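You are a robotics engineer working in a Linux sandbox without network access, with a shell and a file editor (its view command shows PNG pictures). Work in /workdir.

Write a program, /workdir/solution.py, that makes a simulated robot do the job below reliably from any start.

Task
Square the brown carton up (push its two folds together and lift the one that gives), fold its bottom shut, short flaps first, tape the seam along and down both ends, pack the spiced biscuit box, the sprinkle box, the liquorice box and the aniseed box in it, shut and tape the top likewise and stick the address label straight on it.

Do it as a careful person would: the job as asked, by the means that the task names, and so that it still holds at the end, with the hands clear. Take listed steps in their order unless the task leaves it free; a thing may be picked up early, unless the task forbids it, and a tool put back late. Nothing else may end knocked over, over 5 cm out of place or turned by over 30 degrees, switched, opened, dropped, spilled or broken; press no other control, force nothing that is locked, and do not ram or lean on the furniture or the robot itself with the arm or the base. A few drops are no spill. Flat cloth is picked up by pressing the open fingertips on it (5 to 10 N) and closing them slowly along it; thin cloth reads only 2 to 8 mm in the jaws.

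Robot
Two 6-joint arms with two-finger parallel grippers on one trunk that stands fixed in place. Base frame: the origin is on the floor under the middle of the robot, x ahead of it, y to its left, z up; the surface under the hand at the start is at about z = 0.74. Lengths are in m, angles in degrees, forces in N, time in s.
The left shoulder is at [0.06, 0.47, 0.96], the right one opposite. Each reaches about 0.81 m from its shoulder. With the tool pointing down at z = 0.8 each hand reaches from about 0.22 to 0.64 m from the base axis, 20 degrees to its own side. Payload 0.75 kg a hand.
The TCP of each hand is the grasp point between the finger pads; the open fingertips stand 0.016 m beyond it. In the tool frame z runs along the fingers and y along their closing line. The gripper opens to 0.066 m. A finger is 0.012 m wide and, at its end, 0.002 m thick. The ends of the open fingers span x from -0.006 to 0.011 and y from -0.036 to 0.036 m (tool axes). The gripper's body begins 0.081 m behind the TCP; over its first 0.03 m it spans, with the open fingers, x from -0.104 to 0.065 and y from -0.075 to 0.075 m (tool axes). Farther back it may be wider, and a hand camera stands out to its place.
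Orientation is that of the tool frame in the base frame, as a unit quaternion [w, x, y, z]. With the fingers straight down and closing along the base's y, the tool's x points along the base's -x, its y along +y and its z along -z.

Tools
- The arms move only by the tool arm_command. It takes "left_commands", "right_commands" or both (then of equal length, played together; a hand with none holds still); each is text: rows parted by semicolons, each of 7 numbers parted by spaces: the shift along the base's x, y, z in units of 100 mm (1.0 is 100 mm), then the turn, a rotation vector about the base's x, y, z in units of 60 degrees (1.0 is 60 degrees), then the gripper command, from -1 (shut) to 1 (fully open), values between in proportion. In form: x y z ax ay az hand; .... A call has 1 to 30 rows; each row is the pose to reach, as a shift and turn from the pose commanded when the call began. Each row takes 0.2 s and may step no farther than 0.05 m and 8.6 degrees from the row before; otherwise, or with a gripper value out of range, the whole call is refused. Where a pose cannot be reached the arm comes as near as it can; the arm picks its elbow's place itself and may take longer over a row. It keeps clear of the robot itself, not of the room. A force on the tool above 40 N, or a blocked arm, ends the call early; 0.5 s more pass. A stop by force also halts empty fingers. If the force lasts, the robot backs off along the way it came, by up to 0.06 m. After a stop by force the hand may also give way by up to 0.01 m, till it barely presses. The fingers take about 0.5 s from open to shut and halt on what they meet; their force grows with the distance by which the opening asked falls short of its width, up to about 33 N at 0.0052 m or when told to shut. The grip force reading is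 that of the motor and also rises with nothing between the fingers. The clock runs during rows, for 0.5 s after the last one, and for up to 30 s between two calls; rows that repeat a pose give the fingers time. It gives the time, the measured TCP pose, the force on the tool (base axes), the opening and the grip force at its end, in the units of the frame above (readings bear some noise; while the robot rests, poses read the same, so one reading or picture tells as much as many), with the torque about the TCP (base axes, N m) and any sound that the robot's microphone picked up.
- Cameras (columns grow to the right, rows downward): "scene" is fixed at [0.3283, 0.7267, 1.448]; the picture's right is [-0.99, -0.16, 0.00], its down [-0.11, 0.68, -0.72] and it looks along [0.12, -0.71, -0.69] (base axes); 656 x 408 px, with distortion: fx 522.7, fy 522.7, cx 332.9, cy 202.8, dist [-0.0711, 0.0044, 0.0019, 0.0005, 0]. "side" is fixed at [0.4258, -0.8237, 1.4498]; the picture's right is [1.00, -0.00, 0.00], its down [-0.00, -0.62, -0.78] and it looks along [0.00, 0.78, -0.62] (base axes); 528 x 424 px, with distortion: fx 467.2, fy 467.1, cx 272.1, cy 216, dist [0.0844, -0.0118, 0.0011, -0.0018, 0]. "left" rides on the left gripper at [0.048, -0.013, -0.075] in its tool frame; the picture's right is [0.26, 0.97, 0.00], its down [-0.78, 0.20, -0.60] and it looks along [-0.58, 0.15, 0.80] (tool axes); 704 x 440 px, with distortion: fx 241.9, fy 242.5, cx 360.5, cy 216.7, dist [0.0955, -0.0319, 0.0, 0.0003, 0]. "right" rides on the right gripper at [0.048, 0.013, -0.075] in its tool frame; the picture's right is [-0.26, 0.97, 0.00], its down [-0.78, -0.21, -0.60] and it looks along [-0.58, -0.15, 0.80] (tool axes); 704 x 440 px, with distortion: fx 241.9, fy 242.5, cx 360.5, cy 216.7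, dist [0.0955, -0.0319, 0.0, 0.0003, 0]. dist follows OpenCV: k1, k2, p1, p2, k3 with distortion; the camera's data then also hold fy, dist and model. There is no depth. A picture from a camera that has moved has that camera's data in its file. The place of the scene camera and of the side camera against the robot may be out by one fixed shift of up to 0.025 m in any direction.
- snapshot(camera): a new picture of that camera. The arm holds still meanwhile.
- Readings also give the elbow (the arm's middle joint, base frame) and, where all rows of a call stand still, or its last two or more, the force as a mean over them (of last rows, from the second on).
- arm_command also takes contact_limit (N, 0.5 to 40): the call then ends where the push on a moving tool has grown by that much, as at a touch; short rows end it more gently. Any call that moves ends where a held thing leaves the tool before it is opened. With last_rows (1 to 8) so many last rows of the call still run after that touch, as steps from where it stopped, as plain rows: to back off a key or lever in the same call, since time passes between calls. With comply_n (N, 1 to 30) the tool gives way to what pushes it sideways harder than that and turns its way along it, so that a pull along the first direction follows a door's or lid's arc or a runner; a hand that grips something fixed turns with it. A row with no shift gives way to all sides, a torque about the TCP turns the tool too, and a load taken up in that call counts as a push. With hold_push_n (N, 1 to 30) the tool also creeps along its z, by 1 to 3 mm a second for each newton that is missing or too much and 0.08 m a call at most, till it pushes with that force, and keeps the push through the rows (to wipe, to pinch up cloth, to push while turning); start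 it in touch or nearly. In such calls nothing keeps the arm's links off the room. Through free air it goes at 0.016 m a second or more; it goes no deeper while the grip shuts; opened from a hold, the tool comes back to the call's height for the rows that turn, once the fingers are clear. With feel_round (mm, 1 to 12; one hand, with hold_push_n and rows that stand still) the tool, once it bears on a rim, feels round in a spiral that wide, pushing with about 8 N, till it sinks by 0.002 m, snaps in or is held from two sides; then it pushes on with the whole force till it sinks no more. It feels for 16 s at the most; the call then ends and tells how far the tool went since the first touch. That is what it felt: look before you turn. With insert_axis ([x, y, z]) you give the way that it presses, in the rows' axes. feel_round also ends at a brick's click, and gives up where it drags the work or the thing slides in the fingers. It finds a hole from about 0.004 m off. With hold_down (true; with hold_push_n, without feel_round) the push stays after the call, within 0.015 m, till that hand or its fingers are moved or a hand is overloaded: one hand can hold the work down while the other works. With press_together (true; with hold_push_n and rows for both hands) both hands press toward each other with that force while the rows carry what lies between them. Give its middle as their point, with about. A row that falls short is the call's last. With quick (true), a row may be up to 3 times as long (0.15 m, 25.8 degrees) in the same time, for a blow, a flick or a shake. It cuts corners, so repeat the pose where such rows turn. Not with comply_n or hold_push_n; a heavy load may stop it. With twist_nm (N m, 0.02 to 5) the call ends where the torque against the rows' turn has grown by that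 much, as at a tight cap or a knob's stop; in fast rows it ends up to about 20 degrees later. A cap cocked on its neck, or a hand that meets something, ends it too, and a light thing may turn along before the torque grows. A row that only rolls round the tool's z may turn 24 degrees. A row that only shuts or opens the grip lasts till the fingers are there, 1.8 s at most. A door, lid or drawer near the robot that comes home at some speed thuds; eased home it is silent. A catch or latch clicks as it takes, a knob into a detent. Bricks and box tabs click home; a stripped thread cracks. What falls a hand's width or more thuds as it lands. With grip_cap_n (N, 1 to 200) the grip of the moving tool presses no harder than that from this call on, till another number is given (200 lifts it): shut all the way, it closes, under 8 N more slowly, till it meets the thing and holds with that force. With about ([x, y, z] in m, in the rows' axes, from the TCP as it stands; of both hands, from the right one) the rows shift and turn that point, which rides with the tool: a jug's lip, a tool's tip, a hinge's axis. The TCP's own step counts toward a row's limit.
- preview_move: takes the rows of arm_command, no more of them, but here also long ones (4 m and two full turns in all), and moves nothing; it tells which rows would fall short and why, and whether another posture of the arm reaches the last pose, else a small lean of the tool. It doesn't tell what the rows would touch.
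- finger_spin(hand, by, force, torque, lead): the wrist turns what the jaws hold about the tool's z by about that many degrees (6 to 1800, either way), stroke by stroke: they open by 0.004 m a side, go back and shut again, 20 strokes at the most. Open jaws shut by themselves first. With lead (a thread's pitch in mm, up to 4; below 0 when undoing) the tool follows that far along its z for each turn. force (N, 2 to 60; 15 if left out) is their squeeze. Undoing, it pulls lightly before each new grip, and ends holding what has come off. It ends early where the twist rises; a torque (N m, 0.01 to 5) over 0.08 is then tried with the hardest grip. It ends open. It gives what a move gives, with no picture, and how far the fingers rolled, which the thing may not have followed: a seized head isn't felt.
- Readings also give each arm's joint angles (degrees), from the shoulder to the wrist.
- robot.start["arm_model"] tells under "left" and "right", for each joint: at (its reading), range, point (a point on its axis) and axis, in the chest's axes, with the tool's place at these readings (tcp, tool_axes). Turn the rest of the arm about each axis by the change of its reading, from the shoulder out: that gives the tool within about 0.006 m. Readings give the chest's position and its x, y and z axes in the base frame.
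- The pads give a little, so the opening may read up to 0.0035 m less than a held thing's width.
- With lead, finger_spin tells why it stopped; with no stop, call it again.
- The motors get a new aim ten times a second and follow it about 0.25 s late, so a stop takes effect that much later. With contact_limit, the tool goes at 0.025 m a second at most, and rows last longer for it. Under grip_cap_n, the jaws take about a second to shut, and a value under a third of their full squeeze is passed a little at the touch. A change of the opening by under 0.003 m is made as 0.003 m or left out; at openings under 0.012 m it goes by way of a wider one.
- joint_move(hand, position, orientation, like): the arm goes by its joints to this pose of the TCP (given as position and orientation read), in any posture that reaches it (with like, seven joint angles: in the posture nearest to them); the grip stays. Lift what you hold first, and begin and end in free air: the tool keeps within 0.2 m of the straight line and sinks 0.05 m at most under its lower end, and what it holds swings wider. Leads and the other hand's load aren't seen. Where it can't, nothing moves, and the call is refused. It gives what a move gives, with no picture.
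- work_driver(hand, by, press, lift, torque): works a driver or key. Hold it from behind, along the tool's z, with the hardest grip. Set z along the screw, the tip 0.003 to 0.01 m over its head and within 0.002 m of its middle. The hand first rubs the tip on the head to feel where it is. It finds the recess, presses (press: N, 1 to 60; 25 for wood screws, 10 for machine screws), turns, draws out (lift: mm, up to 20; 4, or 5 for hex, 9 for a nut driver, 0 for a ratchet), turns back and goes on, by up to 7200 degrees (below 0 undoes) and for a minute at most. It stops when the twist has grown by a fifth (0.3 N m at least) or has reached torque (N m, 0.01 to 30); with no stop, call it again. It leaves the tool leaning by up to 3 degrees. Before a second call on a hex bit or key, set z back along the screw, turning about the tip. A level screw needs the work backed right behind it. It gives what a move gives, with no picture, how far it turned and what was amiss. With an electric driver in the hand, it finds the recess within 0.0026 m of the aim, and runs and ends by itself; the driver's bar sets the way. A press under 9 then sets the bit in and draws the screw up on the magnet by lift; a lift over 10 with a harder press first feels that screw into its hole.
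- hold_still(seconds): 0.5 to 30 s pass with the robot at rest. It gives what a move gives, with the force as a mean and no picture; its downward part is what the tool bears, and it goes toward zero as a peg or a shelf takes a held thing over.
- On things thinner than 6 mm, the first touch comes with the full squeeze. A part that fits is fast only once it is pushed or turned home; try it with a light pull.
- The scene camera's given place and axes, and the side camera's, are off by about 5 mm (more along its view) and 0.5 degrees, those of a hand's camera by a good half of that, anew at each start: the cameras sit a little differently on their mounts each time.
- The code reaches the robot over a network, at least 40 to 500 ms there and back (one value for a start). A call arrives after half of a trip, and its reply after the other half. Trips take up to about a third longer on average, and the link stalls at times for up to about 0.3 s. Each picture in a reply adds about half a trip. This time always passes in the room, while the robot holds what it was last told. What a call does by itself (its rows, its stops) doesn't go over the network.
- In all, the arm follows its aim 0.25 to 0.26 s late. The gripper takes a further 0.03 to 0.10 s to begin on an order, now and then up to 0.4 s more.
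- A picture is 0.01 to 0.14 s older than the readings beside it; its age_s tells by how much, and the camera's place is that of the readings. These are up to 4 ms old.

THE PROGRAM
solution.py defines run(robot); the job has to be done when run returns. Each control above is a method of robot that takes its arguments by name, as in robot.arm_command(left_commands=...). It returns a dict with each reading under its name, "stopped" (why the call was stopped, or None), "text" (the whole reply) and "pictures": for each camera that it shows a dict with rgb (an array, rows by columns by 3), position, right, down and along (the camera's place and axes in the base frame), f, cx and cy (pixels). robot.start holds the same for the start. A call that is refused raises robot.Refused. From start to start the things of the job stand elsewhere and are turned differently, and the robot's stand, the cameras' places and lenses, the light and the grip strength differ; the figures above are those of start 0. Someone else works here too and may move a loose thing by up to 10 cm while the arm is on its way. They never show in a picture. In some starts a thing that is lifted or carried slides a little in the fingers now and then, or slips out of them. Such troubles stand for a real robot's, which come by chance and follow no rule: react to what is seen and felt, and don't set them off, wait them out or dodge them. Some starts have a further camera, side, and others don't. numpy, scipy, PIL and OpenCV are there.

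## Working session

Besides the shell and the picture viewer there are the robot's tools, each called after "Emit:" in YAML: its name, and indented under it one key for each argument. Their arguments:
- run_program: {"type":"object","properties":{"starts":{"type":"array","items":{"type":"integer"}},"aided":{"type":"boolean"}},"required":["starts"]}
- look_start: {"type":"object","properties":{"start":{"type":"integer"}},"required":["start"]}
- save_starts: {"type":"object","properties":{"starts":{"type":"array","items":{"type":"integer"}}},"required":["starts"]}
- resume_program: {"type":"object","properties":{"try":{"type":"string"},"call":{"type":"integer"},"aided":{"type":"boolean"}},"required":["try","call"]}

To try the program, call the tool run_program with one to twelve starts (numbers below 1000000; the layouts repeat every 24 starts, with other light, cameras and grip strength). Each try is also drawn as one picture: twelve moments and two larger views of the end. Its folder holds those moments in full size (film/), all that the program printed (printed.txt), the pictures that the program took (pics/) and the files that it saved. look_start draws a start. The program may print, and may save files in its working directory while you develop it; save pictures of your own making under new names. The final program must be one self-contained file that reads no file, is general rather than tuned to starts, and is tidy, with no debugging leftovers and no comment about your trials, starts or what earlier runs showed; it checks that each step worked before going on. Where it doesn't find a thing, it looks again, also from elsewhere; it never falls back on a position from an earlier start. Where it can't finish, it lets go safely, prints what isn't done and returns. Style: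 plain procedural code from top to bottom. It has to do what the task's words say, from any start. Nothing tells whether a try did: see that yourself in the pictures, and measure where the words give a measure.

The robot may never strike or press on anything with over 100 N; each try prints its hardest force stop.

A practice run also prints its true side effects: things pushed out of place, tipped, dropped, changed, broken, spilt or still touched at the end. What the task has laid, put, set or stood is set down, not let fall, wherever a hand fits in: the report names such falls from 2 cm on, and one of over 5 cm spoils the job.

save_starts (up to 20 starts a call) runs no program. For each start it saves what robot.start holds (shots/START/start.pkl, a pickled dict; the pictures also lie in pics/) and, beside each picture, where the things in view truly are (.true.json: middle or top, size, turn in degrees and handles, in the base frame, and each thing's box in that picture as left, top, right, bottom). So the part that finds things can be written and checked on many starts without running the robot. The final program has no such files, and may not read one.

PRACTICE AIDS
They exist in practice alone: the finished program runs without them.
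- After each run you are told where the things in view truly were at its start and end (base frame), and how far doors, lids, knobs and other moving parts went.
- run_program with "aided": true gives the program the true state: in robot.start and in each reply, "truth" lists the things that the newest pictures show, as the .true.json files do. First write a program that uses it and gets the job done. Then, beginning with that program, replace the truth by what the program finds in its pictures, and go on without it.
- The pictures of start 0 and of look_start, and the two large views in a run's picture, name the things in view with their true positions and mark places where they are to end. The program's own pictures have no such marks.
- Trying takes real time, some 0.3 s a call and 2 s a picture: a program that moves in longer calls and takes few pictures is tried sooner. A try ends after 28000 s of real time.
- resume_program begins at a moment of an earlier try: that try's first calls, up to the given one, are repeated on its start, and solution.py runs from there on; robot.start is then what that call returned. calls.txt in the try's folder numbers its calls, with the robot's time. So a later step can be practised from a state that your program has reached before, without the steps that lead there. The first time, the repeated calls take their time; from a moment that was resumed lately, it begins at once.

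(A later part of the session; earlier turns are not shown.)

```bash
cd /workdir; ls; wc -l src/*.py; cat src/kin.py src/cam.py
```

```text
build.py
cal1.py
cal2.py
cal3.py
cal4.py
cal5.py
crop.py
dev.py
dry.py
fitfr.py
lay.py
lay2.py
leg.py
mont.py
pics
runs
sh.py
shots
solution.py
src
start0
stiff.py
t.py
t2.py
t3.py
v
   37 src/cam.py
   87 src/dbg.py
   39 src/e1.py
   31 src/e2.py
   26 src/e3.py
    8 src/e4.py
   81 src/flap.py
  126 src/kin.py
  242 src/mot.py
  206 src/see.py
   56 src/sq.py
   24 src/stand.py
   24 src/start.py
  115 src/tape.py
   65 src/turn.py
   46 src/x0.py
   28 src/xlib.py
 1241 total
import numpy as np
import cv2
from scipy.ndimage import gaussian_filter1d
from scipy.optimize import least_squares
from scipy.spatial.transform import Rotation as Rot

UP = np.array([0.0, 0.0, 1.0])
TABLE = 0.74
SHOULDER = {'left': np.array([0.06, 0.47, 0.96]), 'right': np.array([0.06, -0.47, 0.96])}
MIRROR = {'left': -1.0, 'right': 1.0}
JOINT_LO = np.array([-175.0, -104.0, 2.0, -175.0, -105.0, -175.0])
JOINT_HI = np.array([175.0, 70.0, 178.0, 175.0, 126.0, 175.0])


def unit(v):
    v = np.asarray(v, float)
    return v / np.linalg.norm(v)


def rot(axis, deg):
    return cv2.Rodrigues(unit(axis) * np.radians(deg))[0]


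def rotvec(M):
    return np.degrees(Rot.from_matrix(M).as_rotvec())


def from_quat(q):
    return Rot.from_quat([q[1], q[2], q[3], q[0]]).as_matrix()


def to_quat(M):
    return np.roll(Rot.from_matrix(M).as_quat(), 1)


def frame(z, x=None, y=None):
    z = unit(z)
    if x is None:
        x = np.cross(y, z)
    x = unit(np.asarray(x, float) - z * np.dot(x, z))
    return np.column_stack([x, np.cross(z, x), z])


def pose(p, M=None):
    T = np.eye(4)
    T[:3, 3] = p
    if M is not None:
        T[:3, :3] = M
    return T


def shifted(T, d):
    return pose(T[:3, 3] + np.asarray(d, float), T[:3, :3])


def inv(T):
    return pose(-T[:3, :3].T @ T[:3, 3], T[:3, :3].T)


def at(T, p):
    return np.asarray(p, float) @ T[:3, :3].T + T[:3, 3]


def between(A, B, s):
    turn = cv2.Rodrigues(np.radians(rotvec(B[:3, :3] @ A[:3, :3].T)) * s)[0]
    return pose(A[:3, 3] + s * (B[:3, 3] - A[:3, 3]), turn @ A[:3, :3])


def rx(a):
    c, s = np.cos(a), np.sin(a)
    return np.array([[1, 0, 0], [0, c, -s], [0, s, c]])


def ry(a):
    c, s = np.cos(a), np.sin(a)
    return np.array([[c, 0, s], [0, 1, 0], [-s, 0, c]])


def rz(a):
    c, s = np.cos(a), np.sin(a)
    return np.array([[c, -s, 0], [s, c, 0], [0, 0, 1]])


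TOOL_IN_FLANGE = np.array([[0, 0, 1.0], [0, 1, 0], [-1, 0, 0]])
UPPER_ARM = np.array([0.05955, 0, 0.3])
FOREARM, HAND = 0.3, 0.2


def fk(h, q, chain=False):
    m = MIRROR[h]
    a = np.radians(q)
    R2 = rz(m * a[0]) @ ry(a[1])
    elbow = SHOULDER[h] + R2 @ UPPER_ARM
    R3 = R2 @ ry(a[2] - np.pi / 2)
    wrist = elbow + R3[:, 0] * FOREARM
    R6 = R3 @ rx(m * a[3]) @ ry(a[4]) @ rx(m * a[5])
    T = pose(wrist + R6[:, 0] * HAND, R6 @ TOOL_IN_FLANGE)
    return (T, elbow, wrist) if chain else T


def ik(h, T):
    """Joint solutions (elbow up, facing forward), the usual wrist posture first."""
    m = MIRROR[h]
    w = T[:3, 3] - T[:3, 2] * HAND - SHOULDER[h]
    d, r, l1 = np.linalg.norm(w), np.hypot(w[0], w[1]), np.linalg.norm(UPPER_ARM)
    if not 0.1 < d < l1 + FOREARM - 0.002:
        return []
    yaw = np.arctan2(w[1], w[0])
    rise = np.arctan2(w[2], r) + np.arccos((l1 * l1 + d * d - FOREARM ** 2) / (2 * l1 * d))
    q2 = np.arctan2(UPPER_ARM[2], UPPER_ARM[0]) - rise
    pitch = -np.arctan2(w[2] - l1 * np.sin(rise), r - l1 * np.cos(rise))
    W = (rz(yaw) @ ry(pitch)).T @ T[:3, :3] @ TOOL_IN_FLANGE.T
    out = []
    for s in (1, -1):
        q5 = s * np.arccos(np.clip(W[0, 0], -1, 1))
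        q4 = np.arctan2(s * W[1, 0], -s * W[2, 0])
        q6 = np.arctan2(s * W[0, 1], s * W[0, 2])
        q = np.degrees([m * yaw, q2, pitch - q2 + np.pi / 2, m * q4, q5, m * q6])
        if np.all(q > JOINT_LO) and np.all(q < JOINT_HI):
            out.append(q)
    return out


def small_pose(x):
    """A pose from a shift in mm and a rotation vector in degrees."""
    return pose(np.asarray(x[:3]) / 1000, cv2.Rodrigues(np.radians(x[3:6]))[0])


def make_view(pic):
    """A picture with its lens and its place (camera to base)."""
    K = np.array([[pic['f'], 0, pic['cx']], [0, pic.get('fy', pic['f']), pic['cy']], [0, 0, 1.0]])
    u, _, vt = np.linalg.svd(np.column_stack([pic['right'], pic['down'], pic['along']]))
    dist = np.zeros(5) if pic.get('dist') is None else np.array(pic['dist'], float)
    return {'rgb': np.ascontiguousarray(pic['rgb']), 'K': K, 'dist': dist, 'T': pose(pic['position'], u @ vt)}


def project(view, P, T=None):
    """Pixels of base points; NaN for points behind or far beside the camera."""
    c = at(inv(view['T'] if T is None else T), P)
    z = np.where(c[..., 2] > 0.01, c[..., 2], np.nan)
    x, y = c[..., 0] / z, c[..., 1] / z
    r2 = x * x + y * y
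    r2 = np.where(r2 < 3.0, r2, np.nan)
    k1, k2, p1, p2, k3 = view['dist']
    g = 1 + r2 * (k1 + r2 * (k2 + r2 * k3))
    K = view['K']
    return np.stack([K[0, 0] * (x * g + 2 * p1 * x * y + p2 * (r2 + 2 * x * x)) + K[0, 2],
                     K[1, 1] * (y * g + p1 * (r2 + 2 * y * y) + 2 * p2 * x * y) + K[1, 2]], -1)


def rays(view, uv):
    n = cv2.undistortPoints(np.asarray(uv, float).reshape(-1, 1, 2), view['K'], view['dist']).reshape(-1, 2)
    return np.column_stack([n, np.ones(len(n))]) @ view['T'][:3, :3].T


def on_level(view, uv, z):
    d, o = rays(view, uv), view['T'][:3, 3]
    return o + d * ((z - o[2]) / d[:, 2])[:, None]


def sample(img, uv):
    m = np.nan_to_num(uv, nan=-9.0).astype(np.float32)
    return cv2.remap(img, m[..., 0], m[..., 1], cv2.INTER_LINEAR, borderValue=0)
```

```bash
cd /workdir; cat src/mot.py src/turn.py src/dbg.py src/e3.py build.py
```

```text
HANDS = ('left', 'right')
OPEN, SHUT = 0.066, 0.0
STICKING = np.array([0.24, 0.42, 0.38, 0.15, 0.11, 0.28])
SAG = np.array([0.0, 2.2, 1.5, 2.5, 1.65, 0.0])
S = {}


def call(name, **args):
    """One call to the robot; its readings are kept."""
    reply = getattr(S['robot'], name)(**args)
    if 'left_position' in reply:
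        S['read'] = reply
    return reply


def read_pose(h):
    return pose(S['read'][h + '_position'], from_quat(S['read'][h + '_orientation']))


def read_joints(h):
    return np.delete(np.array(S['read'][h + '_joint angles']), 2)


def correction(h, q, offset):
    """From where the motors say a hand is to where it is. An offset holds six joint angles and the base's shift."""
    return shifted(fk(h, q + offset[:6]), offset[6:] / 1000) @ inv(fk(h, q))


def tool(h):
    return correction(h, read_joints(h), S['offset'][h]) @ read_pose(h)


def force(h):
    return np.array(S['read'][h + '_ft_force'])


def opening(h):
    return S['read'][h + '_grip_width']


def levers(h, q):
    """How far the TCP rises per radian of each joint."""
    z = fk(h, q)[2, 3]
    return np.array([fk(h, q + d)[2, 3] - z for d in np.eye(6) * 0.1]) / np.radians(0.1)


def postures(h, T):
    return ik(h, shifted(T, -S['offset'][h][6:] / 1000))


def reached(h, q):
    return shifted(fk(h, q), S['offset'][h][6:] / 1000)


def nearest_joints(h, T, near):
    return min(postures(h, T), key=lambda q: np.abs(q - near).sum(), default=None)


def aim_here(h):
    S['aim'][h], S['q'][h] = tool(h), read_joints(h) + S['offset'][h][:6]


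def begin(robot):
    S.clear()
    S.update(robot=robot, read=robot.start, aim={}, sent={}, grip={}, q={}, lead={}, offset={}, mount={})
    for h in HANDS:
        q = read_joints(h)
        S['offset'][h], S['grip'][h], S['lead'][h] = np.zeros(9), OPEN, np.zeros(6)
        S['sent'][h] = fk(h, q + SAG * levers(h, q))
        aim_here(h)
    S['mount'] = {camera: np.zeros(6) for camera in robot.start['pictures']}


def with_allowance(h, T):
    """The pose to command so that the soft, sticky joints come to rest at T."""
    q = nearest_joints(h, T, S['q'][h])
    if q is None:
        return inv(correction(h, S['q'][h] - S['offset'][h][:6], S['offset'][h])) @ T
    S['lead'][h] = np.clip(S['lead'][h] + 2 * (q - S['q'][h]), -STICKING, STICKING)
    S['q'][h] = q
    return fk(h, q - S['offset'][h][:6] + S['lead'][h] + SAG * levers(h, q))


def play(rows, **options):
    """Sends rows of (pose, opening) per hand. False if the motion was cut short."""
    count = len(next(iter(rows.values())))
    for first in range(0, count, 30):
        texts, sent = {}, {}
        for h, own in rows.items():
            A = B = S['sent'][h]
            lines = []
            for T, w in own[first:first + 30]:
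                T = with_allowance(h, T)
                size = max(np.linalg.norm((T - B)[:3, 3]) / 0.0495, np.linalg.norm(rotvec(T[:3, :3] @ B[:3, :3].T)) / 8.5)
                B = between(B, T, 1 / max(size, 1.0))
                row = (*(10 * (B - A)[:3, 3]), *(rotvec(B[:3, :3] @ A[:3, :3].T) / 60), np.clip(w / 0.033 - 1, -1, 1))
                lines.append(' '.join('%.4f' % v for v in row))
            texts[h + '_commands'], sent[h] = ';'.join(lines), B
        reply = call('arm_command', **texts, **options)
        cut = bool(reply['stopped']) or 'out of reach' in reply['text']
        for h, own in rows.items():
            S['aim'][h], S['grip'][h] = own[first:first + 30][-1]
            S['sent'][h] = sent[h]
            q = nearest_joints(h, S['aim'][h], read_joints(h))
            S['q'][h] = S['q'][h] if q is None else q
            if cut:
                S['sent'][h] = read_pose(h)
                aim_here(h)
        if cut:
            return False
    return True


def go(*stations, step=0.04, turn=7.5, rest=0, may_stop=False, **options):
    """Moves through stations: dicts of hand -> pose and hand_grip -> opening. False if it was stopped and may be."""
    used = [h for h in HANDS if any(h in s or h + '_grip' in s for s in stations)]
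    now = {h: (S['aim'][h], S['grip'][h]) for h in used}
    rows = {h: [] for h in used}
    for s in stations:
        goal = {h: (s.get(h, now[h][0]), s.get(h + '_grip', now[h][1])) for h in used}
        n = s.get('rows', 1)
        for h in used:
            A, B = now[h][0], goal[h][0]
            n = max(n, np.linalg.norm(B[:3, 3] - A[:3, 3]) / s.get('step', step),
                    np.linalg.norm(rotvec(B[:3, :3] @ A[:3, :3].T)) / s.get('turn', turn))
        n = int(np.ceil(n - 1e-6))
        for h in used:
            rows[h] += [(between(now[h][0], goal[h][0], k / n), goal[h][1]) for k in range(1, n + 1)]
        now = goal
    for h in used:
        rows[h] += [now[h]] * rest
    done = play(rows, **options)
    if not done and not may_stop:
        raise RuntimeError('a move was cut short: %s' % (S['read']['stopped'] or 'out of reach'))
    return done


def leeway(h, q, poses):
    """The least room to the joints' ends and to a straight wrist while an arm follows poses from the angles q."""
    least, A = 30.0, reached(h, q)
    for B in poses:
        for s in (0.25, 0.5, 0.75, 1):
            q, before = nearest_joints(h, between(A, B, s), q), q
            if q is None or np.abs(q - before).max() > 60:
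                return -1.0
            least = min(least, (q - JOINT_LO).min(), (JOINT_HI - q).min(), abs(q[4]))
        A = B
    return least


def posture(h, T, ahead=()):
    """The best joint angles for a pose from which further poses are to follow, or None."""
    return max(postures(h, T), key=lambda q: min(leeway(h, q, [T, *ahead]), 12) - abs(q[3]) / 100, default=None)


def within_reach(h, T):
    """The pose, drawn toward the shoulder as far as is needed."""
    wrist = T[:3, 3] - T[:3, 2] * HAND - SHOULDER[h]
    spare = np.sqrt(max(0.582 ** 2 - wrist[2] ** 2, 0.01)) / np.linalg.norm(wrist[:2])
    return shifted(T, min(spare - 1, 0) * wrist * [1, 1, 0])


def raised(h, T, height):
    return within_reach(h, shifted(T, max(height - T[2, 3], 0) * UP)) if T[2, 3] < height else T


def travel(goals, height, ahead=None, **last):
    """Lifts hands to a height, swings them there along their joints and lowers them to their goals."""
    up = {h: raised(h, S['aim'][h], height) for h in goals}
    over = {h: raised(h, T, height) for h, T in goals.items()}
    ends = {}
    for h in goals:
        ends[h] = nearest_joints(h, up[h], S['q'][h]), posture(h, over[h], [goals[h], *(ahead or {}).get(h, ())])
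        if ends[h][0] is None or ends[h][1] is None:
            raise RuntimeError('a place is out of reach of the %s arm' % h)
    n = 1
    for h, (a, b) in ends.items():
        way = [fk(h, a + (b - a) * s) for s in np.linspace(0, 1, 9)]
        n = max(n, np.abs(b - a).max() / 12)
        for A, B in zip(way, way[1:]):
            n = max(n, 8 * np.linalg.norm((B - A)[:3, 3]) / 0.04, 8 * np.linalg.norm(rotvec(B[:3, :3] @ A[:3, :3].T)) / 7.5)
    way = [{h: raised(h, reached(h, a + (b - a) * s), height) for h, (a, b) in ends.items()}
           for s in np.linspace(0, 1, int(np.ceil(n)) + 1)[1:]]
    go(up, *[dict(station, step=0.05, turn=8.5) for station in way], dict(goals, step=0.025, **last), rest=1)


def backed(T, distance):
    return shifted(T, -distance * T[:3, 2])


def grasp(h, T, gap=0.05):
    """Goes on to a pose with open fingers and shuts them there."""
    go({h + '_grip': gap, 'rows': 2}, {h: T}, step=0.015, rest=1)
    settle({h: T})
    go({h + '_grip': SHUT, 'rows': 4})
    return opening(h)


def release(h, distance=0.05, gap=0.04):
    go({h + '_grip': gap, 'rows': 3}, {h: backed(S['aim'][h], distance)}, step=0.02)


def settle(goals, tolerance=0.0015, tries=2):
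    """Makes up for the sag and friction of the joints, in free air."""
    for _ in range(tries):
        if max(np.linalg.norm((T - tool(h))[:3, 3]) for h, T in goals.items()) < tolerance:
            return
        for h in goals:
            shift, turn = (tool(h) - S['aim'][h])[:3, 3], tool(h)[:3, :3] @ S['aim'][h][:3, :3].T
            if np.linalg.norm(shift) > 0.008 or np.linalg.norm(rotvec(turn)) > 2.5:
                S['sent'][h] = pose(S['sent'][h][:3, 3] + shift, turn @ S['sent'][h][:3, :3])
                aim_here(h)
        go(steer(goals, gain=0.9, limit=0.05), rest=1)


def camera_pose(view, offset, mount):
    T = view['read'] @ small_pose(mount)
    return T if offset is None else correction(view['camera'], view['q'], offset) @ T


def look(camera):
    view = make_view(call('snapshot', camera=camera)['pictures'][camera])
    view.update(camera=camera, read=view['T'])
    if camera in HANDS:
        view.update(q=read_joints(camera), opening=opening(camera), tool=read_pose(camera))
    view['T'] = camera_pose(view, S['offset'].get(camera), S['mount'][camera])
    return view


def steer(goals, free=None, gain=0.7, limit=0.004):
    """One step that moves each hand's aim by what it is off its goal; a free direction is left as it is."""
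    station = {}
    for h, T in goals.items():
        miss = T[:3, 3] - tool(h)[:3, 3]
        if free is not None:
            miss -= free * (miss @ free)
        turn = np.clip(rotvec(T[:3, :3] @ tool(h)[:3, :3].T) * gain, -700 * limit, 700 * limit)
        A = S['aim'][h]
        station[h] = pose(A[:3, 3] + np.clip(gain * miss, -limit, limit), cv2.Rodrigues(np.radians(turn))[0] @ A[:3, :3])
    return station


END, SIDE = LONG / 2 + CARD, SHORT / 2 + CARD


def on_corners(E, gap, tilt=58):
    """Both hands with open fingers astride two opposite upright edges of the carton E."""
    goals, t = {}, np.radians(tilt)
    for h in HANDS:
        out = -MIRROR[h] * unit([1, 1, 0])
        M = frame(-out * np.cos(t) - UP * np.sin(t), x=-UP)
        corner = -MIRROR[h] * np.array([SIDE, END, 0]) + 0.005 * UP
        goals[h] = E @ pose(corner + out * (gap - OPEN / 2) - M @ [-0.003, 0, 0.016], M)
    return goals


def shove(E, goal):
    """Slides the carton from E to a goal."""
    way = [on_corners(between(E, goal, s), -0.003) for s in np.linspace(0, 1, 7)]
    travel(on_corners(E, 0.05), E[2, 3] + 0.15, {h: [s[h] for s in way] for h in HANDS}, left_grip=OPEN, right_grip=OPEN)
    settle(on_corners(E, 0.05), 0.003)
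    go(on_corners(E, 0.015), dict(way[0], step=0.007), rest=1)
    dprint('caged')
    go(*way[1:], step=0.015, turn=6, rest=2)
    dprint('shoved')
    go(dict(on_corners(goal, 0.015), step=0.007), on_corners(goal, 0.05))


def pinching(F, tilt, gap):
    """Both hands with open fingertips end-on at the end walls of a carton, on the y axis of F."""
    goals, t = {}, np.radians(tilt)
    for h in HANDS:
        M = frame(-OUT[h] * np.cos(t) - UP * np.sin(t), x=-UP)
        goals[h] = F @ pose(OUT[h] * (END + gap) - M @ [0, 0, 0.016], M)
    return goals


def rolled(place, angle, lift=0.0):
    """The carton over a place on the table, rolled by an angle from standing on its bottom."""
    M = ry(np.radians(angle))
    corners = np.array([(x, 0, z) for x in (-SIDE, SIDE) for z in (-TOP, RIM + FLAP)]) @ M.T
    return place @ pose([-corners[:, 0].mean(), 0, lift - corners[:, 2].min()], M)


def quarter_roll(start, end, first, last, point):
    """Pinches the carton at a point of its end walls and rolls it from one angle and place to another."""
    way = []
    for s in np.linspace(0, 1, 13):
        angle = first + (last - first) * np.clip(1.2 * s - 0.1, 0, 1)
        C = rolled(between(start, end, s), angle, np.interp(s, [0, 0.1, 0.85, 1], [0, 0.03, 0.03, -0.002]))
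        way.append((C @ pose(point, ry(np.radians(-last))), np.interp(s, [0.5, 1], [0, 15])))
    stations = [pinching(*w, -0.018) for w in way]
    travel(pinching(*way[0], 0.03), 1.0, {h: [s[h] for s in stations] for h in HANDS}, left_grip=0.056, right_grip=0.056)
    settle(pinching(*way[0], 0.03), 0.003)
    go(pinching(*way[0], 0.01), dict(stations[0], step=0.007), rest=1)
    dprint('pinched')
    go(*stations[1:], step=0.015, turn=6, rest=2)
    dprint('carried')
    go(dict(pinching(way[-1][0], 20, 0.008), step=0.007), pinching(way[-1][0], 25, 0.035))


def turn_over(E, goal, sg=1):
    start, end = [shifted(F, (TABLE - F[2, 3]) * UP) for F in (E, goal)]
    quarter_roll(start, end, 180 * sg, 90 * sg, [-0.035 * sg, 0, -0.005])
    quarter_roll(end, end, 90 * sg, 0, [-0.045 * sg, 0, 0.032])


# ---- development only ----
import pickle, os, sys
np.set_printoptions(precision=4, suppress=True, linewidth=200)
TR = {}
_call = call
NCALL = [0]
def call(name, **args):
    if S['read'].get('heard') and not S['read'].get('shown'): print('  heard',NCALL[0],S['read']['heard']);S['read']['shown']=1
    r = _call(name, **args)
    NCALL[0] += 1
    if name in ('arm_command','joint_move'):
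        if r['stopped']: print('  STOP', NCALL[0], r['stopped'])
        for l in r['text'].split('\n'):
            if not any(l.startswith(k) for k in ('stop','heard','time','left_','right_','chest','left joints','right joints')): print('  TEXT', NCALL[0], l[:200])
    for t in r.get('truth', []) or []:
        TR[t['name']] = dict(t, t=NCALL[0])
    return r
def dbegin(robot):
    begin(robot)
    for t in robot.start.get('truth', []) or []:
        TR[t['name']] = dict(t, t=0)
    if RESUME is not None:
        st = pickle.loads(RESUME)
        S.update(st['S']); NCALL[0] = st['n']
        for k, v in st['TR'].items(): TR.setdefault(k, v)
def mark(name):
    pickle.dump({'S': {k: v for k, v in S.items() if k not in ('robot', 'read')}, 'n': NCALL[0], 'TR': TR}, open('mark_%s.pkl' % name, 'wb'))
    print('MARK', name, NCALL[0], 't=%.0f' % S['read']['time'])
def ang(n):
    t = TR.get('brown carton ' + n)
    return '?' if t is None else ('%.1f' % t['now'] if t['now'] < 9 else '%.0f' % t['now']) + ('' if t['t'] == NCALL[0] else '~')
def cs():
    c = TR['brown carton']
    return 'C%s y%.0f t%.0f%s wall L%s R%s | bot L%s R%s F%s B%s | top L%s R%s F%s B%s' % (c['centre'], c['yaw'], c['tilt'], '' if c['t'] == NCALL[0] else '~', ang('left wall'), ang('right wall'), *[ang(s + ' ' + e + ' flap') for e in ('bottom', 'top') for s in ('left', 'right', 'front', 'back')])
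def hs(h):
    T = tool(h); A = S['aim'][h]
    return '%s p%s e%s r%s F%s w%.1f' % (h[0], np.round(T[:3, 3], 3), np.round((T - A)[:3, 3] * 1000).astype(int), np.round(rotvec(T[:3, :3] @ A[:3, :3].T), 1), np.round(force(h)).astype(int), opening(h) * 1000)
def wait(s): return call('hold_still', seconds=s)

LOG=[]
_play=play
def play(rows,**o):
    ok=_play(rows,**o)
    if ok:
        for h in rows: LOG.append((h,S['q'][h]-S['offset'][h][:6],S['lead'][h].copy(),read_joints(h),force(h),S['read']['time'],S['sent'][h].copy(),np.array(S['read'][h+'_ft_torque']),read_pose(h)))
    return ok
def dump(): pickle.dump(LOG,open('log.pkl','wb'))
HIST=[]
def show(n,quiet=0):
    C=S['C'];c=TR['brown carton']
    s=' '.join([str(n),*['%s %s F%s'%(h[0],(at(inv(C),at(tool(h),CORNER[h]))*1000).round().astype(int),force(h).round().astype(int)) for h in HANDS],'w',ang('left wall'),str(c['tilt']),str(c['centre']),str(c['yaw'])])
    HIST.append(s)
    if not quiet: print(s)
    else: open('hist.txt','w').write('\n'.join(HIST))
def body():
    """true pose of the tube's middle from the walls' and flaps' centres"""
    g=lambda n:np.array(TR['brown carton '+n]['centre']) if 'brown carton '+n in TR else None
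    return g
def trueE(z=None):
    c=TR['brown carton'];w=TR['brown carton left wall']['now']
    F=level_pose(*c['centre'][:2],c['yaw']+90,c['centre'][2] if z is None else z)
    return F@pose([0.0868,0,0])
def fl(): return 'C%s y%.0f t%.0f w%s L%s R%s F%s B%s'%(TR['brown carton']['centre'],TR['brown carton']['yaw'],TR['brown carton']['tilt'],ang('left wall'),*[ang(s+' '+S.get('end','bottom')+' flap') for s in ('left','right','front','back')])
def ff(): return 'F%s%s'%(force('left').round().astype(int),force('right').round().astype(int))
def gunpose():
    g=TR['blue tape gun'];c=np.array(g['centre']);T=tool('right')@inv(ON_HANDLE)
    d=unit(c-np.array(g['handles'][0]));Z=unit(T[:3,2]-d*(d@T[:3,2]))
    X=rot(Z,-np.degrees(np.arctan2(0.0175,0.0935)))@d
    return pose(c,frame(Z,x=X))
def gs():
    if TR['blue tape gun']['t']!=NCALL[0]: return 'gun~'
    D=inv(tool('right')@inv(ON_HANDLE))@gunpose()
    return 'gun d%s r%s tilt%s w%.1f'%((D[:3,3]*1000).round().astype(int),rotvec(D[:3,:3]).round(1),TR['blue tape gun']['tilt'],opening('right')*1000)
def dprint(n): print(n,fl(),ff())
def mm(v): return ' '.join('%.0f'%x for x in np.array(v)*1000)
def st(aim):
    E=trueE(S['E'][2,3]);G=gunpose();S['read']['shown']=1
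    print(mm(aim),'|',mm(roller(S['E'],tool('right'))),'|',mm(at(inv(E),at(G,ROLLER))-[0,0,TOP]),'|',mm(at(inv(S['E']),E[:3,3])[:2]),'|F%.0f'%force('right')[2],'M%.2f'%(np.array(S['read']['right_ft_torque'])@E[:3,0]),S['read'].get('heard') or '')
def lying():
    g=TR['blue tape gun'];c=np.array(g['centre']);d=c-np.array(g['handles'][0])
    return level_pose(c[0],c[1],np.degrees(np.arctan2(d[1],d[0])-np.arctan2(0.0175,0.0935)),0.769)
def ends(E):
    for h in HANDS:
        T=sighting(h,at(E,OUT[h]*0.25+[-0.04*MIRROR[h],0,0.14]),at(E,OUT[h]*0.12+[0,0,0.01]))
        travel({h:T},1.05,**{h+'_grip':OPEN});look(h)
def ps(n):
    E=trueE();c=TR['brown carton']
    print(n,mm(E[:3,3]),c['yaw']+90,c['tilt'],'|',*[mm(at(inv(E),at(tool(h),[0,0,0.016])))+',' for h in HANDS],ff())
def pin(F,tilt,gap,up,side,w):
    goals,t={},np.radians(tilt)
    for h in HANDS:
        M=rz(np.radians(side))@frame(-OUT[h]*np.cos(t)-UP*np.sin(t),x=UP*up)
        tips=[M@[x,y,0.016] for x in (-0.003,0.008) for y in (-w/2,w/2)]
        tip=min(tips,key=lambda p:p@OUT[h])
        if abs(side)<1: tip=tip-M[:,1]*(tip@M[:,1])
        goals[h]=F@pose(OUT[h]*(END+gap)-tip,M);goals[h+'_grip']=w
    return goals
def run(robot):
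    dbegin(robot)
    last=None
    for h in HANDS: S['sent'][h]=read_pose(h);aim_here(h)
    go({h:shifted(S['aim'][h],0.05*OUT[h]+0.03*UP) for h in HANDS});travel(REST,1.05);NCALL[0]=192;mark('mid')
    for tilt,up,side,w in ((30,1,0,0.066),(45,1,0,0.066),(30,1,0,0),(15,1,0,0.066),(30,-1,0,0),(6,-1,0,0.066),(-6,-1,0,0.066)):
        E=trueE(TABLE+0.1265)
        P=lambda F,g:pin(F,tilt,g,up,side,w)
        if last!=up: travel({h:P(E,0.06)[h] for h in HANDS},1.08)
        last=up
        print(tilt,up,side,w)
        go(P(E,0.03),P(E,0.01),dict(P(E,-0.02),step=0.007),rest=1)
        go(P(shifted(E,0.035*UP),-0.02),step=0.01,rest=3);ps(' up')
        go(dict(P(E,-0.02),step=0.01),P(E,0.03),step=0.012)
import sys,glob,os
# usage: build.py part1 part2 ... [@run:mark]
parts=[a for a in sys.argv[1:] if not a.startswith('@')]
res=[a[1:] for a in sys.argv[1:] if a.startswith('@')]
s=''.join(open('/workdir/src/%s.py'%p).read() for p in parts)
if 'dbg' in parts:
    b=None
    if res:
        r,m=res[0].split(':')
        d=glob.glob('/workdir/runs/%03d_*'%int(r))[0]
        b=open(glob.glob(d+'/**/mark_%s.pkl'%m,recursive=True)[0],'rb').read()
        import pickle; print('resume',os.path.basename(d),pickle.loads(b)['n'])
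    s+='\nRESUME = %r\n'%b
open('/workdir/solution.py','w').write(s)
compile(s,'solution.py','exec')
```

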